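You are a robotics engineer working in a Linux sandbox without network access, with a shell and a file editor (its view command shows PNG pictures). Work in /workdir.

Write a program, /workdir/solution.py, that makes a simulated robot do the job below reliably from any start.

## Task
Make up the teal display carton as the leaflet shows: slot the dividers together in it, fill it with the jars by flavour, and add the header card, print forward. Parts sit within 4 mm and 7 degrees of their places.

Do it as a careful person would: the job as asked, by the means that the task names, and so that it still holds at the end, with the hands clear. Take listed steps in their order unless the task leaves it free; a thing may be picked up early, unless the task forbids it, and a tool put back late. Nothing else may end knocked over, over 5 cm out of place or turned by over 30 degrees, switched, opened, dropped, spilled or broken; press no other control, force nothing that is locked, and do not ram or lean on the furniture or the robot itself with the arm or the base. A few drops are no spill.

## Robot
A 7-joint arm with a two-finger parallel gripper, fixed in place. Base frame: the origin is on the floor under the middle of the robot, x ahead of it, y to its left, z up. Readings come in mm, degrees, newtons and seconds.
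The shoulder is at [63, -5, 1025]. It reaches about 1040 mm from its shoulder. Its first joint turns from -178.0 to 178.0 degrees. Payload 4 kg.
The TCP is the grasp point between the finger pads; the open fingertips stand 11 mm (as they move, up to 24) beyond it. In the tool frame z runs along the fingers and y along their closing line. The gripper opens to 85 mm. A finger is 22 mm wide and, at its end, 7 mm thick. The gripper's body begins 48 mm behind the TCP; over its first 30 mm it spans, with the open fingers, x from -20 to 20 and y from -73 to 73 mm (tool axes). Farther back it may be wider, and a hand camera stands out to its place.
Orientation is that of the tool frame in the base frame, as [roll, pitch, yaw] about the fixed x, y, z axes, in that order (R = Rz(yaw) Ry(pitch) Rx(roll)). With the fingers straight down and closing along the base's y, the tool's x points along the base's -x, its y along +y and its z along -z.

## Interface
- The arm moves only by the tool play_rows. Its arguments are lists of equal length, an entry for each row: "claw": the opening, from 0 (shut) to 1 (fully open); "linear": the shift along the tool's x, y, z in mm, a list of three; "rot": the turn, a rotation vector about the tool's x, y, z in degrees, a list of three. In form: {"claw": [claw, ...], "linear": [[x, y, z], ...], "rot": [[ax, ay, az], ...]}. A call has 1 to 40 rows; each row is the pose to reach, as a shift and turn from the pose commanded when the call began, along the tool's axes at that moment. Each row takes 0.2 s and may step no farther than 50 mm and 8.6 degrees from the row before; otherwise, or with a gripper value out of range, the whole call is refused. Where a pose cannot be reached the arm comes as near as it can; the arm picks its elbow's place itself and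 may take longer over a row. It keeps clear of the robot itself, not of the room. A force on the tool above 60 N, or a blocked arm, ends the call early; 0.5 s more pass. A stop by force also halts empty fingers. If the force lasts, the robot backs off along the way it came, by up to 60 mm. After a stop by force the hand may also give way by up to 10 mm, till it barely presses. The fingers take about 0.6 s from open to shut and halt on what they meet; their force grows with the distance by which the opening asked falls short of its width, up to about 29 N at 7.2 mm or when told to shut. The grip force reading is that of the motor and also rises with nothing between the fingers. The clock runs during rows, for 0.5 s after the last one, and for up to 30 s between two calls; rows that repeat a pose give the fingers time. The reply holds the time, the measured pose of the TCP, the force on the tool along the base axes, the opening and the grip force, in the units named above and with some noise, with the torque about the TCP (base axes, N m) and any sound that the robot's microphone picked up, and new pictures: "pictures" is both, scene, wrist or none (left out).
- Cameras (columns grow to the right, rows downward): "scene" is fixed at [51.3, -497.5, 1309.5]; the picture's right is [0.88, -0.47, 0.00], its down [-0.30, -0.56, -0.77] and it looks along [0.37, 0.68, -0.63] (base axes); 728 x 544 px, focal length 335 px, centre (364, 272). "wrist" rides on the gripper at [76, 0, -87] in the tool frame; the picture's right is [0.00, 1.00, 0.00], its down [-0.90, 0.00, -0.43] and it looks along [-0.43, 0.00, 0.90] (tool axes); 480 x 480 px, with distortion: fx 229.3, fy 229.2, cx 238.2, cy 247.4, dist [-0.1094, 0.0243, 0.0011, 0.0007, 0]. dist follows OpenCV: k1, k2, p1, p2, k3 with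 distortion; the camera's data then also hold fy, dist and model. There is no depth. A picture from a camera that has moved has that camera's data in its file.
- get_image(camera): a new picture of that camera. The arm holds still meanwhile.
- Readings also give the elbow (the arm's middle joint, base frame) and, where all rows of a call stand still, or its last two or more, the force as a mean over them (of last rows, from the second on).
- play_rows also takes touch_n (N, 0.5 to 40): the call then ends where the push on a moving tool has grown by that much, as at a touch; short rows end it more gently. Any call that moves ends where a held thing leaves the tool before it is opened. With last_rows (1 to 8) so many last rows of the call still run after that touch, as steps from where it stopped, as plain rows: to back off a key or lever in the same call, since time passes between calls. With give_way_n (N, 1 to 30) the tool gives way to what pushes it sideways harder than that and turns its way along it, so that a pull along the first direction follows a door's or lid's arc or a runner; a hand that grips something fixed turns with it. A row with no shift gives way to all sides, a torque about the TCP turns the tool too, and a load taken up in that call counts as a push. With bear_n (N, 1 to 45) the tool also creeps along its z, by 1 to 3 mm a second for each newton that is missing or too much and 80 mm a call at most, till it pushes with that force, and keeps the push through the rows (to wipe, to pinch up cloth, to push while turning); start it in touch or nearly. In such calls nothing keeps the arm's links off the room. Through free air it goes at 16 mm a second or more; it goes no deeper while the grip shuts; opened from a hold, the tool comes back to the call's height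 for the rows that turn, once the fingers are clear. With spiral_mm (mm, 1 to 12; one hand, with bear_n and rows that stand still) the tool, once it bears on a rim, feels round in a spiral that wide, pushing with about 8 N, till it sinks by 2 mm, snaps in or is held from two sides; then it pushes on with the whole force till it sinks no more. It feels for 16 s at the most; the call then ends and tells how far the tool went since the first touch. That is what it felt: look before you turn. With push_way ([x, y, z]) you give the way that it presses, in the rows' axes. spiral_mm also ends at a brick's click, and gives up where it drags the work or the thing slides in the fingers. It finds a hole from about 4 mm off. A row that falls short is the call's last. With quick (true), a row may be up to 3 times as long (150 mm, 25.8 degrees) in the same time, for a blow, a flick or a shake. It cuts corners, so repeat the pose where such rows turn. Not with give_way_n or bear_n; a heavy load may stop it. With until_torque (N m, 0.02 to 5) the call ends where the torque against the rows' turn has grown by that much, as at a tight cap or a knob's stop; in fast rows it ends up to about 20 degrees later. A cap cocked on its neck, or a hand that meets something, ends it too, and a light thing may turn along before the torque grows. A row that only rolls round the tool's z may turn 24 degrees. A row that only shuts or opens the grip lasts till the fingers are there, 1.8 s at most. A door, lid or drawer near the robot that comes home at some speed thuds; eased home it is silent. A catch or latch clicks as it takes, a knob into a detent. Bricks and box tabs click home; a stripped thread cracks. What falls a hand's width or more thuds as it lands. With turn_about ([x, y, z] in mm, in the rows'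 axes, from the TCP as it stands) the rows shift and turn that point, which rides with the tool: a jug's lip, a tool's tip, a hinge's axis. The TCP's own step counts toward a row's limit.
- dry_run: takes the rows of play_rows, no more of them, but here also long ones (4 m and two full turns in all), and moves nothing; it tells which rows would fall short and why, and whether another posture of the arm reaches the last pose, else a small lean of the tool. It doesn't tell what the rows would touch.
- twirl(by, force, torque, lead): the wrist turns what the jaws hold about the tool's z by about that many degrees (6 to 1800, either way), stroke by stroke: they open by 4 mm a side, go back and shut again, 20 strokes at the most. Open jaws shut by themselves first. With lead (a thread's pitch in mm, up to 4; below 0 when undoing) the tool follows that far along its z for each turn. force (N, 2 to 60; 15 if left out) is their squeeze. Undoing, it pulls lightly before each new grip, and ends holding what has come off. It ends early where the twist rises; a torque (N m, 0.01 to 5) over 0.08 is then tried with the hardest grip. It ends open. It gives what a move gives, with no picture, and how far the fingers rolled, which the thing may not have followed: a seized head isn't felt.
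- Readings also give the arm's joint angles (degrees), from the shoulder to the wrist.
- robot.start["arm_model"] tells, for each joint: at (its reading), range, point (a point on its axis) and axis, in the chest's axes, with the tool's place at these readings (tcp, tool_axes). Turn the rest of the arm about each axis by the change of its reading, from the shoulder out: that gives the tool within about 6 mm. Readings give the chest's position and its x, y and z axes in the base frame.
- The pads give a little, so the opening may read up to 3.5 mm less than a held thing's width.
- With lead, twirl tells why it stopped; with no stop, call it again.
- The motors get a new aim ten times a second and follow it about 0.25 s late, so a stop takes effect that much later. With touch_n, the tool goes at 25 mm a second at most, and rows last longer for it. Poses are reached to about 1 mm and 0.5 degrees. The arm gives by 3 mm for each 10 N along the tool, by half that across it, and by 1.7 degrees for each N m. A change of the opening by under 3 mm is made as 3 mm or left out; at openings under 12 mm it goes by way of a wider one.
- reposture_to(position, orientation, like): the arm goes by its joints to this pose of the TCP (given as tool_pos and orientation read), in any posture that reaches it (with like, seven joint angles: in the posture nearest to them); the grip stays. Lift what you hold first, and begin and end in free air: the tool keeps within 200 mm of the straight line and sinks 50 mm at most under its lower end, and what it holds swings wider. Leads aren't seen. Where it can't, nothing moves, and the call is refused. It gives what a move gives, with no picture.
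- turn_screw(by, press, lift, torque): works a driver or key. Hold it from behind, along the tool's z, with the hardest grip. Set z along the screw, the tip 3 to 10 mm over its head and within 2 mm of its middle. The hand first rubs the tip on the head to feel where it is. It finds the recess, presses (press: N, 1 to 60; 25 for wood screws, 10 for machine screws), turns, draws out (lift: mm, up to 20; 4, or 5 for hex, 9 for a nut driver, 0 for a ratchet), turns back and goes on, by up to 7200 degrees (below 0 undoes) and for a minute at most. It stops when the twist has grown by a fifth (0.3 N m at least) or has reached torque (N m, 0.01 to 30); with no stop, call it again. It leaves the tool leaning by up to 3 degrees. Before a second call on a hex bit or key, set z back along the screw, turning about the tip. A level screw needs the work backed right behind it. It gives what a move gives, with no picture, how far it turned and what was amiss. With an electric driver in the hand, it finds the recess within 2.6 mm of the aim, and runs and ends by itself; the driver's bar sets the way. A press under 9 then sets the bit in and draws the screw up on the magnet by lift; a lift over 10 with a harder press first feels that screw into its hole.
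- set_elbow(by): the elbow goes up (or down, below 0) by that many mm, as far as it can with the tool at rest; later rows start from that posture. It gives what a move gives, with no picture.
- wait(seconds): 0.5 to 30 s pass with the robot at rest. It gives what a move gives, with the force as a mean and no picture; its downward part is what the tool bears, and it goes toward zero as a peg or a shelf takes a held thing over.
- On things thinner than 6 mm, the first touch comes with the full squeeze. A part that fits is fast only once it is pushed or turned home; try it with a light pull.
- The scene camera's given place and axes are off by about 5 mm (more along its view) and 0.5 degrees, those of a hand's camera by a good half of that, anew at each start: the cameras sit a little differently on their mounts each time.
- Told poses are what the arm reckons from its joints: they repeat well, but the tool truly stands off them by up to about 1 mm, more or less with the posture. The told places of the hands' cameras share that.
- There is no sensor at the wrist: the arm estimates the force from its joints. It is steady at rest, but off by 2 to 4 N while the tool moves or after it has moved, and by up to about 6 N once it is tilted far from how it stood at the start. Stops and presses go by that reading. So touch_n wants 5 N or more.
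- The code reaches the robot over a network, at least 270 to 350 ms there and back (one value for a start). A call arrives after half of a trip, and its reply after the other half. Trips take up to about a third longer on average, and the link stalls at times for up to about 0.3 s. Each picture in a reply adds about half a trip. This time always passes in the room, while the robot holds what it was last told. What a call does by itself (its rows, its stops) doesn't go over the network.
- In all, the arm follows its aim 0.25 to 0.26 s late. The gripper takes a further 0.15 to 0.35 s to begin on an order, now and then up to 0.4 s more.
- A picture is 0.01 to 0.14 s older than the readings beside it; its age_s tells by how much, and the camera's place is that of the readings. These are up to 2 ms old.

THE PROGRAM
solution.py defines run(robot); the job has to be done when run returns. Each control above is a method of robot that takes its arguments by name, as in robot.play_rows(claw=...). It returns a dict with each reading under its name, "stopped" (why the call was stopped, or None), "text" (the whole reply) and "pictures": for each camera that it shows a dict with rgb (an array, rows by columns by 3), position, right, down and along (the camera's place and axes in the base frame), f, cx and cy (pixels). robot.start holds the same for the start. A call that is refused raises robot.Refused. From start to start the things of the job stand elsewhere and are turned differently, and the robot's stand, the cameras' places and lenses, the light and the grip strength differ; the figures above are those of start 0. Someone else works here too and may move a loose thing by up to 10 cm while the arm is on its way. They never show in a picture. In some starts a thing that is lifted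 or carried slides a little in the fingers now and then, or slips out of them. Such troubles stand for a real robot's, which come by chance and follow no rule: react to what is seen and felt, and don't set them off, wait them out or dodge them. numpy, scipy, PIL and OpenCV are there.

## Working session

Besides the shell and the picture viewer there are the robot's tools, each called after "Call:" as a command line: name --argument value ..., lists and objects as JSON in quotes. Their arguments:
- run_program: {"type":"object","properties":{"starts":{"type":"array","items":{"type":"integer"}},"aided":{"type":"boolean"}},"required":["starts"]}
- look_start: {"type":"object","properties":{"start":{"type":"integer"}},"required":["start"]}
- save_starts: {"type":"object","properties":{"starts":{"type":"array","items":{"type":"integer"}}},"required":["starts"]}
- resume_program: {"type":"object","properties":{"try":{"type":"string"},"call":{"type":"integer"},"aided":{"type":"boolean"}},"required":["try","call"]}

Start 0 reads:
time: 0.0
tool_pos: [477.1, 302.0, 997.7]
orientation: [180.0, 0.1, 180.0]
wrist_force: [0.0, 0.0, 0.0]
ft_torque: [0.0, 0.0, 0.0]
opening: 85.1
gripper_force: 0.1
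joint angles: [29.0, 30.8, -11.6, 74.6, 6.2, 75.1, 139.4]
elbow: [250.1, 99.0, 1386.9]
chest position: [-0.0, -0.1, 1024.9]
chest axes: [[1.0, 0.0, 0.0], [0.0, 1.0, 0.0], [0.0, 0.0, 1.0]]
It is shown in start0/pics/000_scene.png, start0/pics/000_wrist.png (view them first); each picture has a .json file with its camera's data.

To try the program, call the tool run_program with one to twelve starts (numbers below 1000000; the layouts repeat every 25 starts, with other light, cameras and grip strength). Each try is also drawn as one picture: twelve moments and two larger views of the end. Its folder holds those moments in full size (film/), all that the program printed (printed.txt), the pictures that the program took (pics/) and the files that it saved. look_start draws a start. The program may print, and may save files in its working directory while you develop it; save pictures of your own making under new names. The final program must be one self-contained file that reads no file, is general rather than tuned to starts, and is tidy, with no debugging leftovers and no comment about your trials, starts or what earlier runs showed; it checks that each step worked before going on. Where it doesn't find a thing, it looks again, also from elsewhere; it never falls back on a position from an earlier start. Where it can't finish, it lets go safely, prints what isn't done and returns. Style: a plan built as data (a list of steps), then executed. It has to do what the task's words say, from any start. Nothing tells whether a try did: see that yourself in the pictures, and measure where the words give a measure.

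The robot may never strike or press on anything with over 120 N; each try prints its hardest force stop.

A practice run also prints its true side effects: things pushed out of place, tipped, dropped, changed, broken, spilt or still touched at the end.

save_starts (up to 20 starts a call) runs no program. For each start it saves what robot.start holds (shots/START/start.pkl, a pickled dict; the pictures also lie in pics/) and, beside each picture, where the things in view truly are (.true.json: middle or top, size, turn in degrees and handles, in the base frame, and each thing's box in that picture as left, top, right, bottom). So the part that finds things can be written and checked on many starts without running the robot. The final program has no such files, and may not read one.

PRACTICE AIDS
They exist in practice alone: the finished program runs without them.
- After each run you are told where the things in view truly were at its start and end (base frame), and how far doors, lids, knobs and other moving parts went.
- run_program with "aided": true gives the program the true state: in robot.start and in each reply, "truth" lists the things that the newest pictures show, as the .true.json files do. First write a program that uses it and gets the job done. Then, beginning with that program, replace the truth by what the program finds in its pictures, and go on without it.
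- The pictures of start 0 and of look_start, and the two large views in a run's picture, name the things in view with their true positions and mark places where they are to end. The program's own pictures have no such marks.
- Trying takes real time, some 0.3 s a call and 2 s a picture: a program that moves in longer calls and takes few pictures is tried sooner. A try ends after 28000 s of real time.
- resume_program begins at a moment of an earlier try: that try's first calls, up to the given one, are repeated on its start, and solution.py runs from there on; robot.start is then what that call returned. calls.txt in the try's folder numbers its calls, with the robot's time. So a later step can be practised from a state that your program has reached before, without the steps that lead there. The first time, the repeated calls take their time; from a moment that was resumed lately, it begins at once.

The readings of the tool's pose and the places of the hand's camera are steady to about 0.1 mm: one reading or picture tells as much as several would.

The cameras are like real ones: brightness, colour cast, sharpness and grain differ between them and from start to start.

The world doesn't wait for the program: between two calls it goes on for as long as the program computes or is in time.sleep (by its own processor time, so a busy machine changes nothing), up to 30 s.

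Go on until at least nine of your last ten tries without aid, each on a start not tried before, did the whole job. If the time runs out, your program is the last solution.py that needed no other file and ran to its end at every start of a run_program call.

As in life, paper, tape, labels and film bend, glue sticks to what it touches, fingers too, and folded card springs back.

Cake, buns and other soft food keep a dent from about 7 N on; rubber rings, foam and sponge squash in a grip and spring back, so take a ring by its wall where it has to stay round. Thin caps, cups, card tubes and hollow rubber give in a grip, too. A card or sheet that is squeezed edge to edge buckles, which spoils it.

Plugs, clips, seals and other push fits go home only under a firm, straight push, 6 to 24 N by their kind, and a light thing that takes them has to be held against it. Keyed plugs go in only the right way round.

```bash
cd /workdir; ls -laR . | head -50; cat start0/pics/*.json; nproc; free -g; python3 -c "import cv2, scipy, numpy; print(cv2.__version__, scipy.__version__, numpy.__version__)"
```

```text
.:
total 16
drwxr-xr-x  4 agent agent 4096 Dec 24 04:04 .
drwxr-xr-x 22 root  root  4096 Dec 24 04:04 ..
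drwxr-xr-x  2 agent agent 4096 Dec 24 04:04 pics
drwxr-xr-x  3 agent agent 4096 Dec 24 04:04 start0

./pics:
total 8
drwxr-xr-x 2 agent agent 4096 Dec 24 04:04 .
drwxr-xr-x 4 agent agent 4096 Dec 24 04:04 ..

./start0:
total 12
drwxr-xr-x 3 agent agent 4096 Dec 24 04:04 .
drwxr-xr-x 4 agent agent 4096 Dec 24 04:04 ..
drwxr-xr-x 2 agent agent 4096 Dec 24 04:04 pics

./start0/pics:
total 940
drwxr-xr-x 2 agent agent   4096 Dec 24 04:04 .
drwxr-xr-x 3 agent agent   4096 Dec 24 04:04 ..
-rw-r--r-- 1 agent agent    196 Jan  1  1970 000_scene.json
-rw-r--r-- 1 agent agent 606566 Jan  1  1970 000_scene.png
-rw-r--r-- 1 agent agent    271 Jan  1  1970 000_wrist.json
-rw-r--r-- 1 agent agent 333393 Jan  1  1970 000_wrist.png
{"position": [51.3, -497.5, 1309.5], "right": [0.8802, -0.4746, 0.0], "down": [-0.3008, -0.5579, -0.7735], "along": [0.3671, 0.6808, -0.6338], "f": 335.4, "cx": 364.0, "cy": 272.0, "age_s": 0.105}{"position": [400.4, 302.3, 1084.3], "right": [0.0009, 1.0, 0.0009], "down": [0.9022, -0.0012, 0.4312], "along": [0.4312, 0.0004, -0.9022], "f": 229.3, "cx": 238.2, "cy": 247.4, "fy": 229.2, "dist": [-0.1094, 0.0243, 0.0011, 0.0007, 0], "model": "radial", "age_s": 0.124}2
               total        used        free      shared  buff/cache   available
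Mem:               3           0           3           0           0           3
Swap:              0           0           0
4.12.0 1.16.1 2.3.5
```

View /workdir/start0/pics/000_scene.png

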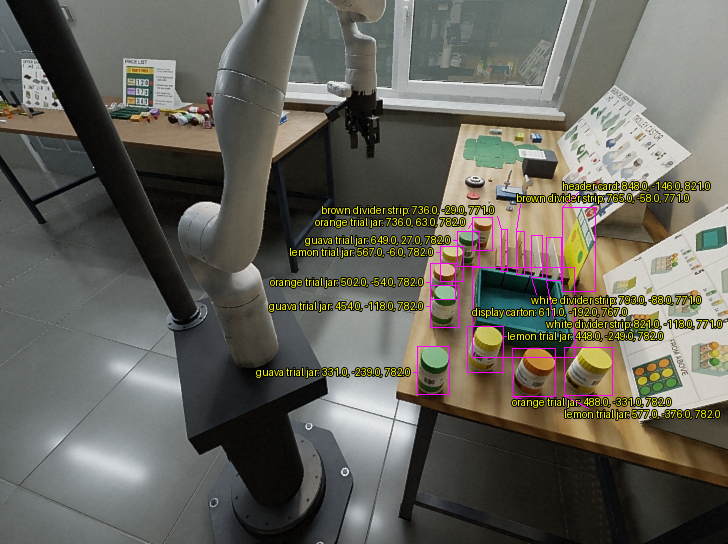

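View /workdir/start0/pics/000_wrist.png

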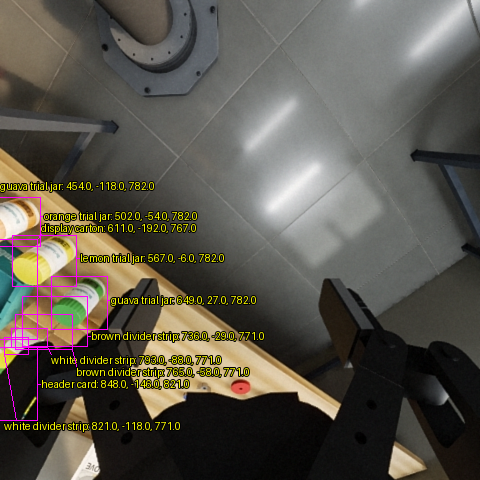

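Call:
save_starts --starts '[0,1,2,3,4,5,6,7,8,9,10,11]'

```text
shots/0: start.pkl, pics/000_scene.true.json, pics/000_wrist.true.json
shots/1: start.pkl, pics/000_scene.true.json, pics/000_wrist.true.json
shots/2: start.pkl, pics/000_scene.true.json, pics/000_wrist.true.json
shots/3: start.pkl, pics/000_scene.true.json, pics/000_wrist.true.json
shots/4: start.pkl, pics/000_scene.true.json, pics/000_wrist.true.json
shots/5: start.pkl, pics/000_scene.true.json, pics/000_wrist.true.json
shots/6: start.pkl, pics/000_scene.true.json, pics/000_wrist.true.json
shots/7: start.pkl, pics/000_scene.true.json, pics/000_wrist.true.json
shots/8: start.pkl, pics/000_scene.true.json, pics/000_wrist.true.json
shots/9: start.pkl, pics/000_scene.true.json, pics/000_wrist.true.json
shots/10: start.pkl, pics/000_scene.true.json, pics/000_wrist.true.json
shots/11: start.pkl, pics/000_scene.true.json, pics/000_wrist.true.json
```

Call:
look_start --start 1

```text
time: 0.0
tool_pos: [324.6, -325.7, 1086.8]
orientation: [-179.9, 0.0, -179.9]
wrist_force: [0.0, 0.0, 0.0]
ft_torque: [0.0, 0.0, 0.0]
opening: 85.3
gripper_force: 0.1
joint angles: [-51.0, 14.7, 0.1, 81.8, 0.0, 83.5, -128.8]
elbow: [122.9, -86.0, 1432.0]
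chest position: [-0.0, 0.1, 1024.8]
chest axes: [[1.0, 0.0, 0.0], [0.0, 1.0, 0.0], [0.0, 0.0, 1.0]]
pictures: runs/002_start1/pics/000_scene.png, runs/002_start1/pics/000_wrist.png
```

```bash
cd /workdir; ls -R shots/0; cat shots/0/pics/000_scene.true.json; python3 -c "
import pickle
d=pickle.load(open('shots/0/start.pkl','rb'))
for k,v in d.items():
    if k!='pictures': print(k,v)
for k,v in d['pictures'].items():
    print(k,{a:b for a,b in v.items() if a!='rgb'})
"
```

```text
shots/0:
pics
start.pkl

shots/0/pics:
000_scene.json
000_scene.png
000_scene.true.json
000_wrist.json
000_wrist.png
000_wrist.true.json
{"time_s": 0.0, "things": [{"name": "display carton", "centre": [611.0, -192.0, 767.0], "size": [186.0, 184.0, 54.0], "yaw": -135.0, "tilt": 0, "foot_top_z": [740.0, 794.0], "box": [472, 267, 574, 357]}, {"name": "brown divider strip", "centre": [736.0, -29.0, 771.0], "size": [178.0, 3.0, 50.0], "yaw": -136.0, "tilt": 0, "foot_top_z": [746.0, 796.0], "box": [501, 229, 507, 271]}, {"name": "white divider strip", "centre": [793.0, -88.0, 771.0], "size": [166.0, 3.0, 50.0], "yaw": -136.0, "tilt": 0, "foot_top_z": [746.0, 796.0], "box": [531, 235, 542, 277]}, {"name": "brown divider strip", "centre": [765.0, -58.0, 771.0], "size": [178.0, 3.0, 50.0], "yaw": -136.0, "tilt": 0, "foot_top_z": [746.0, 796.0], "box": [516, 231, 524, 274]}, {"name": "white divider strip", "centre": [821.0, -118.0, 771.0], "size": [166.0, 3.0, 50.0], "yaw": -136.0, "tilt": 0, "foot_top_z": [746.0, 796.0], "box": [546, 237, 561, 280]}, {"name": "header card", "centre": [848.0, -146.0, 821.0], "size": [160.0, 3.0, 150.0], "yaw": -136.0, "tilt": 2, "foot_top_z": [746.0, 896.0], "box": [562, 207, 595, 291]}, {"name": "orange trial jar", "centre": [736.0, 63.0, 782.0], "size": [50.0, 50.0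, 84.0], "yaw": -147.0, "tilt": 0, "foot_top_z": [740.0, 824.0], "box": [472, 217, 492, 250]}, {"name": "orange trial jar", "centre": [502.0, -54.0, 782.0], "size": [50.0, 50.0, 84.0], "yaw": -55.0, "tilt": 0, "foot_top_z": [740.0, 824.0], "box": [430, 263, 455, 299]}, {"name": "orange trial jar", "centre": [488.0, -331.0, 782.0], "size": [50.0, 50.0, 84.0], "yaw": -27.0, "tilt": 0, "foot_top_z": [740.0, 824.0], "box": [512, 348, 555, 396]}, {"name": "lemon trial jar", "centre": [567.0, -6.0, 782.0], "size": [50.0, 50.0, 84.0], "yaw": -37.0, "tilt": 0, "foot_top_z": [740.0, 824.0], "box": [440, 246, 463, 281]}, {"name": "lemon trial jar", "centre": [448.0, -249.0, 782.0], "size": [50.0, 50.0, 84.0], "yaw": -74.0, "tilt": 0, "foot_top_z": [740.0, 824.0], "box": [467, 326, 503, 372]}, {"name": "lemon trial jar", "centre": [577.0, -376.0, 782.0], "size": [50.0, 50.0, 84.0], "yaw": -14.0, "tilt": 0, "foot_top_z": [740.0, 824.0], "box": [564, 347, 612, 395]}, {"name": "guava trial jar", "centre": [649.0, 27.0, 782.0], "size": [50.0, 50.0, 84.0], "yaw": -29.0, "tilt": 0, "foot_top_z": [740.0, 824.0], "box": [457, 231, 479, 266]}, {"name": "guava trial jar", "centre": [454.0, -118.0, 782.0], "size": [50.0, 50.0, 84.0], "yaw": 138.0, "tilt": 0, "foot_top_z": [740.0, 824.0], "box": [430, 285, 458, 327]}, {"name": "guava trial jar", "centre": [331.0, -239.0, 782.0], "size": [50.0, 50.0, 84.0], "yaw": -50.0, "tilt": 0, "foot_top_z": [740.0, 824.0], "box": [417, 346, 449, 394]}]}stopped None
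text time: 0.0
tool_pos: [477.1, 302.0, 997.7]
orientation: [180.0, 0.1, 180.0]
wrist_force: [0.0, 0.0, 0.0]
ft_torque: [0.0, 0.0, 0.0]
opening: 85.1
gripper_force: 0.1
joint angles: [29.0, 30.8, -11.6, 74.6, 6.2, 75.1, 139.4]
elbow: [250.1, 99.0, 1386.9]
chest position: [-0.0, -0.1, 1024.9]
chest axes: [[1.0, 0.0, 0.0], [0.0, 1.0, 0.0], [0.0, 0.0, 1.0]]
time 0.0
tool_pos [477.1, 302.0, 997.7]
orientation [180.0, 0.1, 180.0]
wrist_force [0.0, 0.0, 0.0]
ft_torque [0.0, 0.0, 0.0]
opening 85.1
gripper_force 0.1
joint angles [29.0, 30.8, -11.6, 74.6, 6.2, 75.1, 139.4]
elbow [250.1, 99.0, 1386.9]
chest position [-0.0, -0.1, 1024.9]
chest axes [[1.0, 0.0, 0.0], [0.0, 1.0, 0.0], [0.0, 0.0, 1.0]]
arm_model {'at': [28.97, 30.79, -11.63, 74.63, 6.15, 75.09, 139.39], 'range': [[-175.0, 175.0], [-126.0, 126.0], [-175.0, 175.0], [2.0, 145.0], [-175.0, 175.0], [-117.0, 117.0], [-175.0, 175.0]], 'point': [[60.0, 0.0, -128.4], [62.6, -4.7, 0.0], [159.9, 41.9, 180.7], [250.1, 99.0, 362.1], [399.2, 234.9, 309.5], [476.9, 301.7, 282.4], [477.0, 301.9, 114.9]], 'axis': [[0.0, 0.0, 1.0], [-0.4843, 0.8749, 0.0], [-0.4478, -0.2479, -0.8591], [-0.626, 0.773, 0.1032], [-0.7343, -0.6288, 0.2557], [-0.6505, 0.7595, -0.0004], [-0.0016, -0.0008, 1.0]], 'slides': [False, False, False, False, False, False, False], 'tcp': [477.2, 302.1, -27.1], 'tool_axes': [[-1.0, 0.0006, -0.0016], [0.0006, 1.0, 0.0008], [0.0016, 0.0008, -1.0]]}
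scene {'position': array([  51.3, -497.5, 1309.5]), 'right': array([ 0.8802, -0.4746,  0.    ]), 'down': array([-0.3008, -0.5579, -0.7735]), 'along': array([ 0.3671,  0.6808, -0.6338]), 'f': 335.4, 'cx': 364.0, 'cy': 272.0, 'age_s': 0.105}
wrist {'position': array([ 400.4,  302.3, 1084.3]), 'right': array([9.e-04, 1.e+00, 9.e-04]), 'down': array([ 0.9022, -0.0012,  0.4312]), 'along': array([ 4.312e-01,  4.000e-04, -9.022e-01]), 'f': 229.3, 'cx': 238.2, 'cy': 247.4, 'fy': 229.2, 'dist': array([-0.1094,  0.0243,  0.0011,  0.0007,  0.    ]), 'model': 'radial', 'age_s': 0.124}
```

View /workdir/runs/002_start1/pics/000_scene.png

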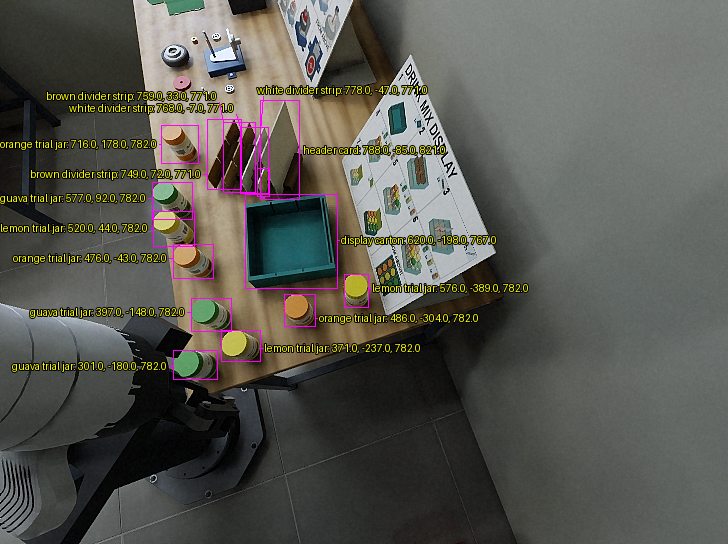

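View /workdir/runs/002_start1/pics/000_wrist.png

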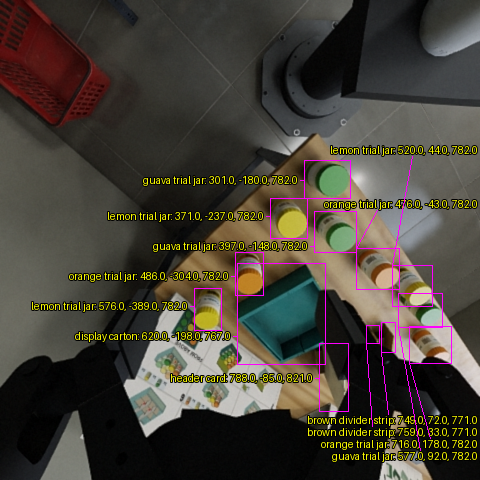

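Call:
save_starts --starts '[12,13,14,15,16,17,18,19,20,21,22,23,24]'

```text
shots/12: start.pkl, pics/000_scene.true.json, pics/000_wrist.true.json
shots/13: start.pkl, pics/000_scene.true.json, pics/000_wrist.true.json
shots/14: start.pkl, pics/000_scene.true.json, pics/000_wrist.true.json
shots/15: start.pkl, pics/000_scene.true.json, pics/000_wrist.true.json
shots/16: start.pkl, pics/000_scene.true.json, pics/000_wrist.true.json
shots/17: start.pkl, pics/000_scene.true.json, pics/000_wrist.true.json
shots/18: start.pkl, pics/000_scene.true.json, pics/000_wrist.true.json
shots/19: start.pkl, pics/000_scene.true.json, pics/000_wrist.true.json
shots/20: start.pkl, pics/000_scene.true.json, pics/000_wrist.true.json
shots/21: start.pkl, pics/000_scene.true.json, pics/000_wrist.true.json
shots/22: start.pkl, pics/000_scene.true.json, pics/000_wrist.true.json
shots/23: start.pkl, pics/000_scene.true.json, pics/000_wrist.true.json
shots/24: start.pkl, pics/000_scene.true.json, pics/000_wrist.true.json
```

```bash
cd /workdir; mkdir -p dev; cat > dev/overview.py <<'E'
import pickle, json, numpy as np, cv2
ims=[]
for s in range(25):
    d=pickle.load(open(f'shots/{s}/start.pkl','rb'))
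    t=json.load(open(f'shots/{s}/pics/000_scene.true.json'))['things']
    p=d['pictures']['scene']
    print('==',s,'tool',d['tool_pos'],d['orientation'],'cam',p['position'],p['f'],p['rgb'].shape, 'chest',d['chest position'], len(t), d['pictures']['wrist']['f'], d['pictures']['wrist']['rgb'].shape, p.get('dist'))
    for x in t:
        if 'jar' not in x['name']: print('   ',x['name'],x['centre'],x['size'],x['yaw'],x['tilt'],x['foot_top_z'])
    print('   ',[(x['name'].split()[0],x['centre'][:2]) for x in t if 'jar' in x['name']], [x['size'] for x in t if 'jar' in x['name']][0])
    im=p['rgb'][:,:,::-1].copy()
    im=cv2.resize(im,(728,544))
    cv2.putText(im,str(s),(10,30),0,1,(0,0,255),2)
    ims.append(im)
while len(ims)%6: ims.append(np.zeros_like(ims[0]))
for k in range(0,len(ims),6):
    cv2.imwrite(f'dev/ov{k//6}.png',np.vstack([np.hstack(ims[k:k+3]),np.hstack(ims[k+3:k+6])]))
E
python3 dev/overview.py
```

```text
== 0 tool [477.1, 302.0, 997.7] [180.0, 0.1, 180.0] cam [  51.3 -497.5 1309.5] 335.4 (544, 728, 3) chest [-0.0, -0.1, 1024.9] 15 229.3 (480, 480, 3) None
    display carton [611.0, -192.0, 767.0] [186.0, 184.0, 54.0] -135.0 0 [740.0, 794.0]
    brown divider strip [736.0, -29.0, 771.0] [178.0, 3.0, 50.0] -136.0 0 [746.0, 796.0]
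    white divider strip [793.0, -88.0, 771.0] [166.0, 3.0, 50.0] -136.0 0 [746.0, 796.0]
    brown divider strip [765.0, -58.0, 771.0] [178.0, 3.0, 50.0] -136.0 0 [746.0, 796.0]
    white divider strip [821.0, -118.0, 771.0] [166.0, 3.0, 50.0] -136.0 0 [746.0, 796.0]
    header card [848.0, -146.0, 821.0] [160.0, 3.0, 150.0] -136.0 2 [746.0, 896.0]
    [('orange', [736.0, 63.0]), ('orange', [502.0, -54.0]), ('orange', [488.0, -331.0]), ('lemon', [567.0, -6.0]), ('lemon', [448.0, -249.0]), ('lemon', [577.0, -376.0]), ('guava', [649.0, 27.0]), ('guava', [454.0, -118.0]), ('guava', [331.0, -239.0])] [50.0, 50.0, 84.0]
== 1 tool [324.6, -325.7, 1086.8] [-179.9, 0.0, -179.9] cam [ 401.1 -499.5 1468.9] 336.4 (544, 728, 3) chest [-0.0, 0.1, 1024.8] 15 229.3 (480, 480, 3) None
    display carton [620.0, -198.0, 767.0] [186.0, 184.0, 54.0] -144.0 0 [740.0, 794.0]
    brown divider strip [749.0, 72.0, 771.0] [178.0, 3.0, 50.0] -166.0 0 [746.0, 796.0]
    white divider strip [768.0, -7.0, 771.0] [166.0, 3.0, 50.0] -166.0 0 [746.0, 796.0]
    brown divider strip [759.0, 33.0, 771.0] [178.0, 3.0, 50.0] -166.0 0 [746.0, 796.0]
    white divider strip [778.0, -47.0, 771.0] [166.0, 3.0, 50.0] -166.0 0 [746.0, 796.0]
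    header card [788.0, -85.0, 821.0] [160.0, 3.0, 150.0] -166.0 2 [746.0, 896.0]
    [('orange', [716.0, 178.0]), ('orange', [476.0, -43.0]), ('orange', [486.0, -304.0]), ('lemon', [520.0, 44.0]), ('lemon', [371.0, -237.0]), ('lemon', [576.0, -389.0]), ('guava', [577.0, 92.0]), ('guava', [397.0, -148.0]), ('guava', [301.0, -180.0])] [50.0, 50.0, 84.0]
== 2 tool [510.9, -185.4, 998.6] [-179.9, 0.0, -180.0] cam [ 221.   647.5 1470. ] 372.9 (544, 728, 3) chest [-0.0, -0.0, 1024.8] 16 229.3 (480, 480, 3) None
    display carton [565.0, -240.0, 767.0] [186.0, 184.0, 54.0] -131.0 0 [740.0, 794.0]
    brown divider strip [745.0, -4.0, 771.0] [178.0, 3.0, 50.0] -158.0 0 [746.0, 796.0]
    white divider strip [775.0, -80.0, 771.0] [166.0, 3.0, 50.0] -158.0 0 [746.0, 796.0]
    brown divider strip [760.0, -42.0, 771.0] [178.0, 3.0, 50.0] -158.0 0 [746.0, 796.0]
    white divider strip [790.0, -119.0, 771.0] [166.0, 3.0, 50.0] -158.0 0 [746.0, 796.0]
    header card [805.0, -155.0, 821.0] [160.0, 3.0, 150.0] -158.0 2 [746.0, 896.0]
    slotted block [776.0, -83.0, 751.0] [100.0, 200.0, 22.0] -158.0 0 [740.0, 762.0]
    [('orange', [711.0, 93.0]), ('orange', [461.0, -86.0]), ('orange', [366.0, -365.0]), ('lemon', [529.0, -32.0]), ('lemon', [364.0, -248.0]), ('lemon', [497.0, -418.0]), ('guava', [581.0, 48.0]), ('guava', [334.0, -160.0]), ('guava', [271.0, -225.0])] [50.0, 50.0, 84.0]
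== 3 tool [281.6, -319.0, 1058.7] [-179.9, 0.0, -180.0] cam [ 399.   497.5 1469.4] 296.0 (544, 728, 3) chest [0.2, 0.1, 1024.8] 15 229.3 (480, 480, 3) None
    display carton [673.0, -199.0, 767.0] [186.0, 184.0, 54.0] -93.0 0 [740.0, 794.0]
    brown divider strip [583.0, 28.0, 771.0] [178.0, 3.0, 50.0] -89.0 0 [746.0, 796.0]
    white divider strip [665.0, 29.0, 771.0] [166.0, 3.0, 50.0] -89.0 0 [746.0, 796.0]
    brown divider strip [624.0, 28.0, 771.0] [178.0, 3.0, 50.0] -89.0 0 [746.0, 796.0]
    white divider strip [706.0, 29.0, 771.0] [166.0, 3.0, 50.0] -89.0 0 [746.0, 796.0]
    header card [745.0, 29.0, 821.0] [160.0, 3.0, 150.0] -89.0 2 [746.0, 896.0]
    [('orange', [637.0, 195.0]), ('orange', [507.0, -191.0]), ('orange', [670.0, -366.0]), ('lemon', [516.0, -113.0]), ('lemon', [583.0, -348.0]), ('lemon', [812.0, -363.0]), ('guava', [501.0, -12.0]), ('guava', [498.0, -282.0]), ('guava', [506.0, -365.0])] [50.0, 50.0, 84.0]
== 4 tool [452.4, 283.3, 1079.7] [-180.0, 0.0, 180.0] cam [  52.2 -647.7 1470.1] 286.1 (544, 728, 3) chest [-0.1, 0.0, 1024.8] 15 229.3 (480, 480, 3) None
    display carton [613.0, -155.0, 767.0] [186.0, 184.0, 54.0] 137.0 0 [740.0, 794.0]
    brown divider strip [732.0, 22.0, 771.0] [178.0, 3.0, 50.0] -129.0 0 [746.0, 796.0]
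    white divider strip [796.0, -29.0, 771.0] [166.0, 3.0, 50.0] -129.0 0 [746.0, 796.0]
    brown divider strip [764.0, -4.0, 771.0] [178.0, 3.0, 50.0] -129.0 0 [746.0, 796.0]
    white divider strip [828.0, -55.0, 771.0] [166.0, 3.0, 50.0] -129.0 0 [746.0, 796.0]
    header card [858.0, -79.0, 821.0] [160.0, 3.0, 150.0] -129.0 2 [746.0, 896.0]
    [('orange', [680.0, 127.0]), ('orange', [502.0, -64.0]), ('orange', [438.0, -302.0]), ('lemon', [534.0, 27.0]), ('lemon', [399.0, -230.0]), ('lemon', [540.0, -383.0]), ('guava', [608.0, 86.0]), ('guava', [398.0, -102.0]), ('guava', [342.0, -177.0])] [50.0, 50.0, 84.0]
== 5 tool [187.4, 419.9, 1053.4] [-180.0, 0.0, -179.9] cam [ 399.   648.5 1309.2] 256.8 (544, 728, 3) chest [-0.0, -0.1, 1024.7] 16 229.3 (480, 480, 3) None
    display carton [623.0, 327.0, 767.0] [186.0, 184.0, 54.0] -44.0 0 [740.0, 794.0]
    brown divider strip [413.0, 461.0, 771.0] [178.0, 3.0, 50.0] -39.0 0 [746.0, 796.0]
    white divider strip [465.0, 524.0, 771.0] [166.0, 3.0, 50.0] -39.0 0 [746.0, 796.0]
    brown divider strip [439.0, 492.0, 771.0] [178.0, 3.0, 50.0] -39.0 0 [746.0, 796.0]
    white divider strip [491.0, 556.0, 771.0] [166.0, 3.0, 50.0] -39.0 0 [746.0, 796.0]
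    header card [516.0, 586.0, 821.0] [160.0, 3.0, 150.0] -39.0 2 [746.0, 896.0]
    wing nut [205.0, 658.0, 749.0] [37.0, 16.0, 19.0] -25.0 0 [740.0, 759.0]
    [('orange', [329.0, 604.0]), ('orange', [491.0, 220.0]), ('orange', [774.0, 232.0]), ('lemon', [425.0, 284.0]), ('lemon', [652.0, 159.0]), ('lemon', [840.0, 285.0]), ('guava', [344.0, 338.0]), ('guava', [562.0, 180.0]), ('guava', [626.0, 71.0])] [50.0, 50.0, 84.0]
== 6 tool [526.9, 36.9, 992.8] [-180.0, 0.1, 179.9] cam [  51.9 -499.  1469.9] 350.6 (544, 728, 3) chest [0.1, 0.1, 1024.8] 16 229.3 (480, 480, 3) None
    display carton [607.0, -184.0, 767.0] [186.0, 184.0, 54.0] 56.0 0 [740.0, 794.0]
    brown divider strip [700.0, 26.0, 771.0] [178.0, 3.0, 50.0] -107.0 0 [746.0, 796.0]
    white divider strip [779.0, 3.0, 771.0] [166.0, 3.0, 50.0] -107.0 0 [746.0, 796.0]
    brown divider strip [740.0, 14.0, 771.0] [178.0, 3.0, 50.0] -107.0 0 [746.0, 796.0]
    white divider strip [818.0, -9.0, 771.0] [166.0, 3.0, 50.0] -107.0 0 [746.0, 796.0]
    header card [856.0, -20.0, 821.0] [160.0, 3.0, 150.0] -107.0 2 [746.0, 896.0]
    slotted block [782.0, 2.0, 751.0] [100.0, 200.0, 22.0] -107.0 0 [740.0, 762.0]
    [('orange', [707.0, 184.0]), ('orange', [466.0, -27.0]), ('orange', [422.0, -274.0]), ('lemon', [514.0, 38.0]), ('lemon', [295.0, -220.0]), ('lemon', [504.0, -349.0]), ('guava', [592.0, 104.0]), ('guava', [437.0, -119.0]), ('guava', [336.0, -153.0])] [50.0, 50.0, 84.0]
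== 7 tool [538.4, 69.7, 995.3] [-179.9, 0.1, 180.0] cam [ 222.1 -499.3 1468.9] 360.5 (544, 728, 3) chest [0.1, -0.2, 1024.8] 16 229.3 (480, 480, 3) None
    display carton [716.0, -69.0, 767.0] [186.0, 184.0, 54.0] 179.0 0 [740.0, 794.0]
    brown divider strip [619.0, 152.0, 771.0] [178.0, 3.0, 50.0] -91.0 0 [746.0, 796.0]
    white divider strip [701.0, 151.0, 771.0] [166.0, 3.0, 50.0] -91.0 0 [746.0, 796.0]
    brown divider strip [660.0, 152.0, 771.0] [178.0, 3.0, 50.0] -91.0 0 [746.0, 796.0]
    white divider strip [742.0, 151.0, 771.0] [166.0, 3.0, 50.0] -91.0 0 [746.0, 796.0]
    header card [781.0, 150.0, 821.0] [160.0, 3.0, 150.0] -91.0 2 [746.0, 896.0]
    slotted block [704.0, 151.0, 751.0] [100.0, 200.0, 22.0] -91.0 0 [740.0, 762.0]
    [('orange', [592.0, 331.0]), ('orange', [505.0, -43.0]), ('orange', [630.0, -210.0]), ('lemon', [507.0, 45.0]), ('lemon', [527.0, -241.0]), ('lemon', [760.0, -222.0]), ('guava', [549.0, 161.0]), ('guava', [452.0, -116.0]), ('guava', [443.0, -208.0])] [50.0, 50.0, 84.0]
== 8 tool [293.2, 353.0, 1024.4] [180.0, 0.0, -180.0] cam [ 400.3  648.5 1308.6] 244.0 (544, 728, 3) chest [-0.1, 0.1, 1024.8] 16 229.3 (480, 480, 3) None
    display carton [446.0, 536.0, 767.0] [186.0, 184.0, 54.0] -33.0 0 [740.0, 794.0]
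    brown divider strip [204.0, 643.0, 771.0] [178.0, 3.0, 50.0] -56.0 0 [746.0, 796.0]
    white divider strip [272.0, 688.0, 771.0] [166.0, 3.0, 50.0] -56.0 0 [746.0, 796.0]
    brown divider strip [238.0, 665.0, 771.0] [178.0, 3.0, 50.0] -56.0 0 [746.0, 796.0]
    white divider strip [306.0, 711.0, 771.0] [166.0, 3.0, 50.0] -56.0 0 [746.0, 796.0]
    header card [339.0, 732.0, 821.0] [160.0, 3.0, 150.0] -56.0 2 [746.0, 896.0]
    slotted block [274.0, 690.0, 751.0] [100.0, 200.0, 22.0] -56.0 0 [740.0, 762.0]
    [('orange', [69.0, 676.0]), ('orange', [290.0, 380.0]), ('orange', [565.0, 356.0]), ('lemon', [222.0, 432.0]), ('lemon', [483.0, 311.0]), ('lemon', [621.0, 444.0]), ('guava', [162.0, 562.0]), ('guava', [385.0, 291.0]), ('guava', [440.0, 210.0])] [50.0, 50.0, 84.0]
== 9 tool [461.1, 69.0, 1050.4] [180.0, -0.1, 179.8] cam [ 399.8 -497.8 1469. ] 368.7 (544, 728, 3) chest [0.1, 0.0, 1024.7] 16 229.3 (480, 480, 3) None
    display carton [614.0, -152.0, 767.0] [186.0, 184.0, 54.0] -138.0 0 [740.0, 794.0]
    brown divider strip [692.0, 67.0, 771.0] [178.0, 3.0, 50.0] -119.0 0 [746.0, 796.0]
    white divider strip [764.0, 28.0, 771.0] [166.0, 3.0, 50.0] -119.0 0 [746.0, 796.0]
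    brown divider strip [728.0, 47.0, 771.0] [178.0, 3.0, 50.0] -119.0 0 [746.0, 796.0]
    white divider strip [800.0, 8.0, 771.0] [166.0, 3.0, 50.0] -119.0 0 [746.0, 796.0]
    header card [834.0, -11.0, 821.0] [160.0, 3.0, 150.0] -119.0 2 [746.0, 896.0]
    slotted block [767.0, 26.0, 751.0] [100.0, 200.0, 22.0] -119.0 0 [740.0, 762.0]
    [('orange', [692.0, 183.0]), ('orange', [454.0, -30.0]), ('orange', [493.0, -309.0]), ('lemon', [551.0, -5.0]), ('lemon', [391.0, -238.0]), ('lemon', [661.0, -325.0]), ('guava', [586.0, 70.0]), ('guava', [370.0, -123.0]), ('guava', [314.0, -196.0])] [50.0, 50.0, 84.0]
== 10 tool [328.1, -350.6, 1074.4] [180.0, 0.0, -180.0] cam [ 222.2  497.8 1470. ] 366.4 (544, 728, 3) chest [0.1, 0.2, 1025.0] 15 229.3 (480, 480, 3) None
    display carton [604.0, -209.0, 767.0] [186.0, 184.0, 54.0] 142.0 0 [740.0, 794.0]
    brown divider strip [764.0, 81.0, 771.0] [178.0, 3.0, 50.0] -160.0 0 [746.0, 796.0]
    white divider strip [791.0, 3.0, 771.0] [166.0, 3.0, 50.0] -160.0 0 [746.0, 796.0]
    brown divider strip [777.0, 42.0, 771.0] [178.0, 3.0, 50.0] -160.0 0 [746.0, 796.0]
    white divider strip [805.0, -35.0, 771.0] [166.0, 3.0, 50.0] -160.0 0 [746.0, 796.0]
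    header card [818.0, -72.0, 821.0] [160.0, 3.0, 150.0] -160.0 2 [746.0, 896.0]
    [('orange', [619.0, 161.0]), ('orange', [483.0, -50.0]), ('orange', [475.0, -348.0]), ('lemon', [517.0, 14.0]), ('lemon', [403.0, -242.0]), ('lemon', [579.0, -393.0]), ('guava', [575.0, 84.0]), ('guava', [409.0, -114.0]), ('guava', [323.0, -130.0])] [50.0, 50.0, 84.0]
== 11 tool [417.9, 109.0, 1100.0] [-180.0, 0.0, 180.0] cam [ 399.8 -497.9 1468.9] 278.2 (544, 728, 3) chest [-0.2, 0.0, 1025.0] 15 229.3 (480, 480, 3) None
    display carton [609.0, -184.0, 767.0] [186.0, 184.0, 54.0] -138.0 0 [740.0, 794.0]
    brown divider strip [734.0, 3.0, 771.0] [178.0, 3.0, 50.0] -144.0 0 [746.0, 796.0]
    white divider strip [782.0, -64.0, 771.0] [166.0, 3.0, 50.0] -144.0 0 [746.0, 796.0]
    brown divider strip [758.0, -30.0, 771.0] [178.0, 3.0, 50.0] -144.0 0 [746.0, 796.0]
    white divider strip [806.0, -97.0, 771.0] [166.0, 3.0, 50.0] -144.0 0 [746.0, 796.0]
    header card [829.0, -129.0, 821.0] [160.0, 3.0, 150.0] -144.0 2 [746.0, 896.0]
    [('orange', [759.0, 116.0]), ('orange', [488.0, -42.0]), ('orange', [456.0, -329.0]), ('lemon', [526.0, 37.0]), ('lemon', [394.0, -281.0]), ('lemon', [535.0, -393.0]), ('guava', [637.0, 43.0]), ('guava', [350.0, -96.0]), ('guava', [306.0, -231.0])] [50.0, 50.0, 84.0]
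== 12 tool [459.6, -22.1, 1068.7] [-180.0, 0.1, 179.9] cam [  51.3  497.3 1309.8] 336.0 (544, 728, 3) chest [0.0, 0.1, 1024.7] 15 229.3 (480, 480, 3) None
    display carton [607.0, -102.0, 767.0] [186.0, 184.0, 54.0] -47.0 0 [740.0, 794.0]
    brown divider strip [715.0, 89.0, 771.0] [178.0, 3.0, 50.0] -109.0 0 [746.0, 796.0]
    white divider strip [793.0, 63.0, 771.0] [166.0, 3.0, 50.0] -109.0 0 [746.0, 796.0]
    brown divider strip [754.0, 76.0, 771.0] [178.0, 3.0, 50.0] -109.0 0 [746.0, 796.0]
    white divider strip [832.0, 49.0, 771.0] [166.0, 3.0, 50.0] -109.0 0 [746.0, 796.0]
    header card [869.0, 37.0, 821.0] [160.0, 3.0, 150.0] -109.0 2 [746.0, 896.0]
    [('orange', [695.0, 257.0]), ('orange', [498.0, 6.0]), ('orange', [507.0, -217.0]), ('lemon', [549.0, 65.0]), ('lemon', [416.0, -163.0]), ('lemon', [565.0, -387.0]), ('guava', [592.0, 133.0]), ('guava', [438.0, -58.0]), ('guava', [355.0, -108.0])] [50.0, 50.0, 84.0]
== 13 tool [432.5, 329.3, 1063.0] [180.0, 0.0, -180.0] cam [  51.8 -498.  1470.5] 333.3 (544, 728, 3) chest [-0.1, 0.0, 1024.9] 15 229.3 (480, 480, 3) None
    display carton [673.0, -154.0, 767.0] [186.0, 184.0, 54.0] -135.0 0 [740.0, 794.0]
    brown divider strip [757.0, 122.0, 771.0] [178.0, 3.0, 50.0] -159.0 0 [746.0, 796.0]
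    white divider strip [787.0, 46.0, 771.0] [166.0, 3.0, 50.0] -159.0 0 [746.0, 796.0]
    brown divider strip [772.0, 84.0, 771.0] [178.0, 3.0, 50.0] -159.0 0 [746.0, 796.0]
    white divider strip [802.0, 8.0, 771.0] [166.0, 3.0, 50.0] -159.0 0 [746.0, 796.0]
    header card [816.0, -29.0, 821.0] [160.0, 3.0, 150.0] -159.0 2 [746.0, 896.0]
    [('orange', [748.0, 240.0]), ('orange', [531.0, -25.0]), ('orange', [488.0, -273.0]), ('lemon', [574.0, 41.0]), ('lemon', [409.0, -195.0]), ('lemon', [596.0, -301.0]), ('guava', [626.0, 151.0]), ('guava', [460.0, -134.0]), ('guava', [353.0, -121.0])] [50.0, 50.0, 84.0]
== 14 tool [405.0, 217.5, 1093.6] [-180.0, 0.0, -180.0] cam [  52.8  497.9 1311.1] 304.6 (544, 728, 3) chest [0.0, -0.1, 1024.8] 15 229.3 (480, 480, 3) None
    display carton [618.0, -184.0, 767.0] [186.0, 184.0, 54.0] -47.0 0 [740.0, 794.0]
    brown divider strip [749.0, 38.0, 771.0] [178.0, 3.0, 50.0] -150.0 0 [746.0, 796.0]
    white divider strip [790.0, -33.0, 771.0] [166.0, 3.0, 50.0] -150.0 0 [746.0, 796.0]
    brown divider strip [769.0, 3.0, 771.0] [178.0, 3.0, 50.0] -150.0 0 [746.0, 796.0]
    white divider strip [811.0, -68.0, 771.0] [166.0, 3.0, 50.0] -150.0 0 [746.0, 796.0]
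    header card [830.0, -102.0, 821.0] [160.0, 3.0, 150.0] -150.0 2 [746.0, 896.0]
    [('orange', [682.0, 114.0]), ('orange', [469.0, -30.0]), ('orange', [520.0, -303.0]), ('lemon', [556.0, 3.0]), ('lemon', [387.0, -223.0]), ('lemon', [471.0, -354.0]), ('guava', [625.0, 44.0]), ('guava', [458.0, -121.0]), ('guava', [371.0, -130.0])] [50.0, 50.0, 84.0]
== 15 tool [449.3, 97.8, 1038.4] [180.0, 0.0, 180.0] cam [ 400.9 -497.8 1309.7] 330.2 (544, 728, 3) chest [0.1, -0.1, 1024.8] 16 229.3 (480, 480, 3) None
    display carton [563.0, -170.0, 767.0] [186.0, 184.0, 54.0] -124.0 0 [740.0, 794.0]
    brown divider strip [665.0, 82.0, 771.0] [178.0, 3.0, 50.0] -130.0 0 [746.0, 796.0]
    white divider strip [728.0, 29.0, 771.0] [166.0, 3.0, 50.0] -130.0 0 [746.0, 796.0]
    brown divider strip [696.0, 56.0, 771.0] [178.0, 3.0, 50.0] -130.0 0 [746.0, 796.0]
    white divider strip [759.0, 3.0, 771.0] [166.0, 3.0, 50.0] -130.0 0 [746.0, 796.0]
    header card [789.0, -22.0, 821.0] [160.0, 3.0, 150.0] -130.0 2 [746.0, 896.0]
    slotted block [730.0, 28.0, 751.0] [100.0, 200.0, 22.0] -130.0 0 [740.0, 762.0]
    [('orange', [674.0, 201.0]), ('orange', [465.0, -16.0]), ('orange', [424.0, -263.0]), ('lemon', [492.0, 67.0]), ('lemon', [337.0, -179.0]), ('lemon', [514.0, -347.0]), ('guava', [590.0, 132.0]), ('guava', [384.0, -46.0]), ('guava', [301.0, -97.0])] [50.0, 50.0, 84.0]
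== 16 tool [478.6, 257.1, 996.2] [-179.9, -0.1, 179.9] cam [  51.7 -498.4 1469.2] 359.5 (544, 728, 3) chest [-0.0, -0.1, 1024.8] 16 229.3 (480, 480, 3) None
    display carton [617.0, -200.0, 767.0] [186.0, 184.0, 54.0] -135.0 0 [740.0, 794.0]
    brown divider strip [752.0, 107.0, 771.0] [178.0, 3.0, 50.0] -167.0 0 [746.0, 796.0]
    white divider strip [770.0, 27.0, 771.0] [166.0, 3.0, 50.0] -167.0 0 [746.0, 796.0]
    brown divider strip [761.0, 67.0, 771.0] [178.0, 3.0, 50.0] -167.0 0 [746.0, 796.0]
    white divider strip [779.0, -13.0, 771.0] [166.0, 3.0, 50.0] -167.0 0 [746.0, 796.0]
    header card [787.0, -51.0, 821.0] [160.0, 3.0, 150.0] -167.0 2 [746.0, 896.0]
    slotted block [770.0, 24.0, 751.0] [100.0, 200.0, 22.0] -167.0 0 [740.0, 762.0]
    [('orange', [647.0, 170.0]), ('orange', [497.0, -57.0]), ('orange', [463.0, -341.0]), ('lemon', [571.0, -13.0]), ('lemon', [424.0, -262.0]), ('lemon', [579.0, -449.0]), ('guava', [576.0, 94.0]), ('guava', [398.0, -118.0]), ('guava', [345.0, -212.0])] [50.0, 50.0, 84.0]
== 17 tool [246.0, 346.8, 1074.4] [180.0, 0.0, 180.0] cam [  52.3 -498.3 1470.2] 335.5 (544, 728, 3) chest [-0.2, 0.1, 1024.9] 15 229.3 (480, 480, 3) None
    display carton [596.0, -23.0, 767.0] [186.0, 184.0, 54.0] -124.0 0 [740.0, 794.0]
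    brown divider strip [712.0, 197.0, 771.0] [178.0, 3.0, 50.0] -144.0 0 [746.0, 796.0]
    white divider strip [760.0, 130.0, 771.0] [166.0, 3.0, 50.0] -144.0 0 [746.0, 796.0]
    brown divider strip [736.0, 164.0, 771.0] [178.0, 3.0, 50.0] -144.0 0 [746.0, 796.0]
    white divider strip [784.0, 97.0, 771.0] [166.0, 3.0, 50.0] -144.0 0 [746.0, 796.0]
    header card [807.0, 65.0, 821.0] [160.0, 3.0, 150.0] -144.0 2 [746.0, 896.0]
    [('orange', [701.0, 339.0]), ('orange', [488.0, 97.0]), ('orange', [467.0, -132.0]), ('lemon', [520.0, 175.0]), ('lemon', [417.0, -78.0]), ('lemon', [488.0, -227.0]), ('guava', [616.0, 205.0]), ('guava', [430.0, 43.0]), ('guava', [314.0, -52.0])] [50.0, 50.0, 84.0]
== 18 tool [503.8, -187.2, 1048.9] [-180.0, -0.1, 179.9] cam [  52.9  498.2 1311.3] 362.6 (544, 728, 3) chest [-0.1, 0.0, 1024.9] 16 229.3 (480, 480, 3) None
    display carton [634.0, -240.0, 767.0] [186.0, 184.0, 54.0] -147.0 0 [740.0, 794.0]
    brown divider strip [743.0, 46.0, 771.0] [178.0, 3.0, 50.0] -149.0 0 [746.0, 796.0]
    white divider strip [786.0, -24.0, 771.0] [166.0, 3.0, 50.0] -149.0 0 [746.0, 796.0]
    brown divider strip [765.0, 11.0, 771.0] [178.0, 3.0, 50.0] -149.0 0 [746.0, 796.0]
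    white divider strip [807.0, -59.0, 771.0] [166.0, 3.0, 50.0] -149.0 0 [746.0, 796.0]
    header card [828.0, -92.0, 821.0] [160.0, 3.0, 150.0] -149.0 2 [746.0, 896.0]
    slotted block [787.0, -26.0, 751.0] [100.0, 200.0, 22.0] -149.0 0 [740.0, 762.0]
    [('orange', [721.0, 159.0]), ('orange', [512.0, -63.0]), ('orange', [461.0, -291.0]), ('lemon', [565.0, -1.0]), ('lemon', [357.0, -261.0]), ('lemon', [492.0, -380.0]), ('guava', [639.0, 46.0]), ('guava', [448.0, -119.0]), ('guava', [414.0, -219.0])] [50.0, 50.0, 84.0]
== 19 tool [502.4, -206.5, 1050.8] [180.0, 0.0, -179.9] cam [  50.2  646.8 1471.2] 291.1 (544, 728, 3) chest [-0.0, -0.1, 1024.8] 16 229.3 (480, 480, 3) None
    display carton [622.0, -269.0, 767.0] [186.0, 184.0, 54.0] -136.0 0 [740.0, 794.0]
    brown divider strip [714.0, -57.0, 771.0] [178.0, 3.0, 50.0] -135.0 0 [746.0, 796.0]
    white divider strip [772.0, -115.0, 771.0] [166.0, 3.0, 50.0] -135.0 0 [746.0, 796.0]
    brown divider strip [743.0, -86.0, 771.0] [178.0, 3.0, 50.0] -135.0 0 [746.0, 796.0]
    white divider strip [801.0, -144.0, 771.0] [166.0, 3.0, 50.0] -135.0 0 [746.0, 796.0]
    header card [829.0, -171.0, 821.0] [160.0, 3.0, 150.0] -135.0 2 [746.0, 896.0]
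    slotted block [774.0, -117.0, 751.0] [100.0, 200.0, 22.0] -135.0 0 [740.0, 762.0]
    [('orange', [727.0, 58.0]), ('orange', [526.0, -168.0]), ('orange', [482.0, -342.0]), ('lemon', [579.0, -76.0]), ('lemon', [364.0, -340.0]), ('lemon', [577.0, -511.0]), ('guava', [637.0, -3.0]), ('guava', [455.0, -203.0]), ('guava', [409.0, -276.0])] [50.0, 50.0, 84.0]
== 20 tool [423.7, 311.0, 995.7] [179.9, 0.0, -179.9] cam [ 222.2 -648.6 1469.8] 300.8 (544, 728, 3) chest [-0.0, 0.1, 1024.8] 15 229.3 (480, 480, 3) None
    display carton [623.0, -149.0, 767.0] [186.0, 184.0, 54.0] -150.0 0 [740.0, 794.0]
    brown divider strip [757.0, 101.0, 771.0] [178.0, 3.0, 50.0] -155.0 0 [746.0, 796.0]
    white divider strip [792.0, 27.0, 771.0] [166.0, 3.0, 50.0] -155.0 0 [746.0, 796.0]
    brown divider strip [774.0, 64.0, 771.0] [178.0, 3.0, 50.0] -155.0 0 [746.0, 796.0]
    white divider strip [809.0, -10.0, 771.0] [166.0, 3.0, 50.0] -155.0 0 [746.0, 796.0]
    header card [826.0, -46.0, 821.0] [160.0, 3.0, 150.0] -155.0 2 [746.0, 896.0]
    [('orange', [702.0, 211.0]), ('orange', [518.0, -3.0]), ('orange', [494.0, -261.0]), ('lemon', [585.0, 72.0]), ('lemon', [432.0, -196.0]), ('lemon', [563.0, -321.0]), ('guava', [652.0, 115.0]), ('guava', [451.0, -57.0]), ('guava', [366.0, -137.0])] [50.0, 50.0, 84.0]
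== 21 tool [502.0, 296.8, 994.0] [180.0, 0.0, 180.0] cam [  50.9 -497.9 1469.1] 340.5 (544, 728, 3) chest [0.0, -0.0, 1024.8] 16 229.3 (480, 480, 3) None
    display carton [585.0, -176.0, 767.0] [186.0, 184.0, 54.0] -138.0 0 [740.0, 794.0]
    brown divider strip [703.0, 105.0, 771.0] [178.0, 3.0, 50.0] -149.0 0 [746.0, 796.0]
    white divider strip [744.0, 34.0, 771.0] [166.0, 3.0, 50.0] -149.0 0 [746.0, 796.0]
    brown divider strip [724.0, 69.0, 771.0] [178.0, 3.0, 50.0] -149.0 0 [746.0, 796.0]
    white divider strip [765.0, -1.0, 771.0] [166.0, 3.0, 50.0] -149.0 0 [746.0, 796.0]
    header card [785.0, -35.0, 821.0] [160.0, 3.0, 150.0] -149.0 2 [746.0, 896.0]
    slotted block [746.0, 31.0, 751.0] [100.0, 200.0, 22.0] -149.0 0 [740.0, 762.0]
    [('orange', [633.0, 175.0]), ('orange', [466.0, -27.0]), ('orange', [442.0, -281.0]), ('lemon', [543.0, 23.0]), ('lemon', [389.0, -187.0]), ('lemon', [503.0, -351.0]), ('guava', [509.0, 110.0]), ('guava', [423.0, -99.0]), ('guava', [280.0, -183.0])] [50.0, 50.0, 84.0]
== 22 tool [494.4, -227.9, 1023.2] [-179.9, 0.1, 180.0] cam [ 220.6  497.9 1469. ] 325.2 (544, 728, 3) chest [0.0, 0.1, 1024.9] 16 229.3 (480, 480, 3) None
    display carton [585.0, -110.0, 767.0] [186.0, 184.0, 54.0] -138.0 0 [740.0, 794.0]
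    brown divider strip [709.0, 85.0, 771.0] [178.0, 3.0, 50.0] -145.0 0 [746.0, 796.0]
    white divider strip [756.0, 18.0, 771.0] [166.0, 3.0, 50.0] -145.0 0 [746.0, 796.0]
    brown divider strip [733.0, 51.0, 771.0] [178.0, 3.0, 50.0] -145.0 0 [746.0, 796.0]
    white divider strip [780.0, -16.0, 771.0] [166.0, 3.0, 50.0] -145.0 0 [746.0, 796.0]
    header card [802.0, -48.0, 821.0] [160.0, 3.0, 150.0] -145.0 2 [746.0, 896.0]
    drink mix display leaflet [856.0, -225.0, 873.0] [420.0, 193.0, 265.0] -134.0 0 [740.0, 1005.0]
    [('orange', [667.0, 190.0]), ('orange', [472.0, 30.0]), ('orange', [441.0, -260.0]), ('lemon', [556.0, 71.0]), ('lemon', [381.0, -164.0]), ('lemon', [574.0, -337.0]), ('guava', [587.0, 142.0]), ('guava', [404.0, -30.0]), ('guava', [291.0, -81.0])] [50.0, 50.0, 84.0]
== 23 tool [429.1, -263.1, 1004.1] [-180.0, 0.1, 180.0] cam [  52.5  648.3 1469.8] 328.8 (544, 728, 3) chest [0.0, -0.1, 1024.9] 16 229.3 (480, 480, 3) None
    display carton [626.0, -73.0, 767.0] [186.0, 184.0, 54.0] -132.0 0 [740.0, 794.0]
    brown divider strip [718.0, 148.0, 771.0] [178.0, 3.0, 50.0] -137.0 0 [746.0, 796.0]
    white divider strip [774.0, 88.0, 771.0] [166.0, 3.0, 50.0] -137.0 0 [746.0, 796.0]
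    brown divider strip [746.0, 118.0, 771.0] [178.0, 3.0, 50.0] -137.0 0 [746.0, 796.0]
    white divider strip [802.0, 58.0, 771.0] [166.0, 3.0, 50.0] -137.0 0 [746.0, 796.0]
    header card [829.0, 30.0, 821.0] [160.0, 3.0, 150.0] -137.0 2 [746.0, 896.0]
    drink mix display leaflet [834.0, -247.0, 873.0] [420.0, 193.0, 265.0] -153.0 0 [740.0, 1005.0]
    [('orange', [676.0, 272.0]), ('orange', [473.0, 36.0]), ('orange', [462.0, -218.0]), ('lemon', [546.0, 89.0]), ('lemon', [403.0, -132.0]), ('lemon', [531.0, -343.0]), ('guava', [635.0, 153.0]), ('guava', [371.0, -16.0]), ('guava', [319.0, -75.0])] [50.0, 50.0, 84.0]
== 24 tool [439.3, 133.6, 1046.2] [-179.9, -0.2, -179.9] cam [  51.7 -498.1 1470.3] 313.1 (544, 728, 3) chest [-0.1, 0.1, 1024.7] 15 229.3 (480, 480, 3) None
    display carton [560.0, -170.0, 767.0] [186.0, 184.0, 54.0] -48.0 0 [740.0, 794.0]
    brown divider strip [711.0, 53.0, 771.0] [178.0, 3.0, 50.0] -157.0 0 [746.0, 796.0]
    white divider strip [743.0, -22.0, 771.0] [166.0, 3.0, 50.0] -157.0 0 [746.0, 796.0]
    brown divider strip [727.0, 15.0, 771.0] [178.0, 3.0, 50.0] -157.0 0 [746.0, 796.0]
    white divider strip [760.0, -60.0, 771.0] [166.0, 3.0, 50.0] -157.0 0 [746.0, 796.0]
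    header card [775.0, -96.0, 821.0] [160.0, 3.0, 150.0] -157.0 2 [746.0, 896.0]
    [('orange', [679.0, 144.0]), ('orange', [442.0, -81.0]), ('orange', [421.0, -352.0]), ('lemon', [489.0, -20.0]), ('lemon', [408.0, -247.0]), ('lemon', [513.0, -418.0]), ('guava', [584.0, 83.0]), ('guava', [382.0, -139.0]), ('guava', [325.0, -207.0])] [50.0, 50.0, 84.0]
```

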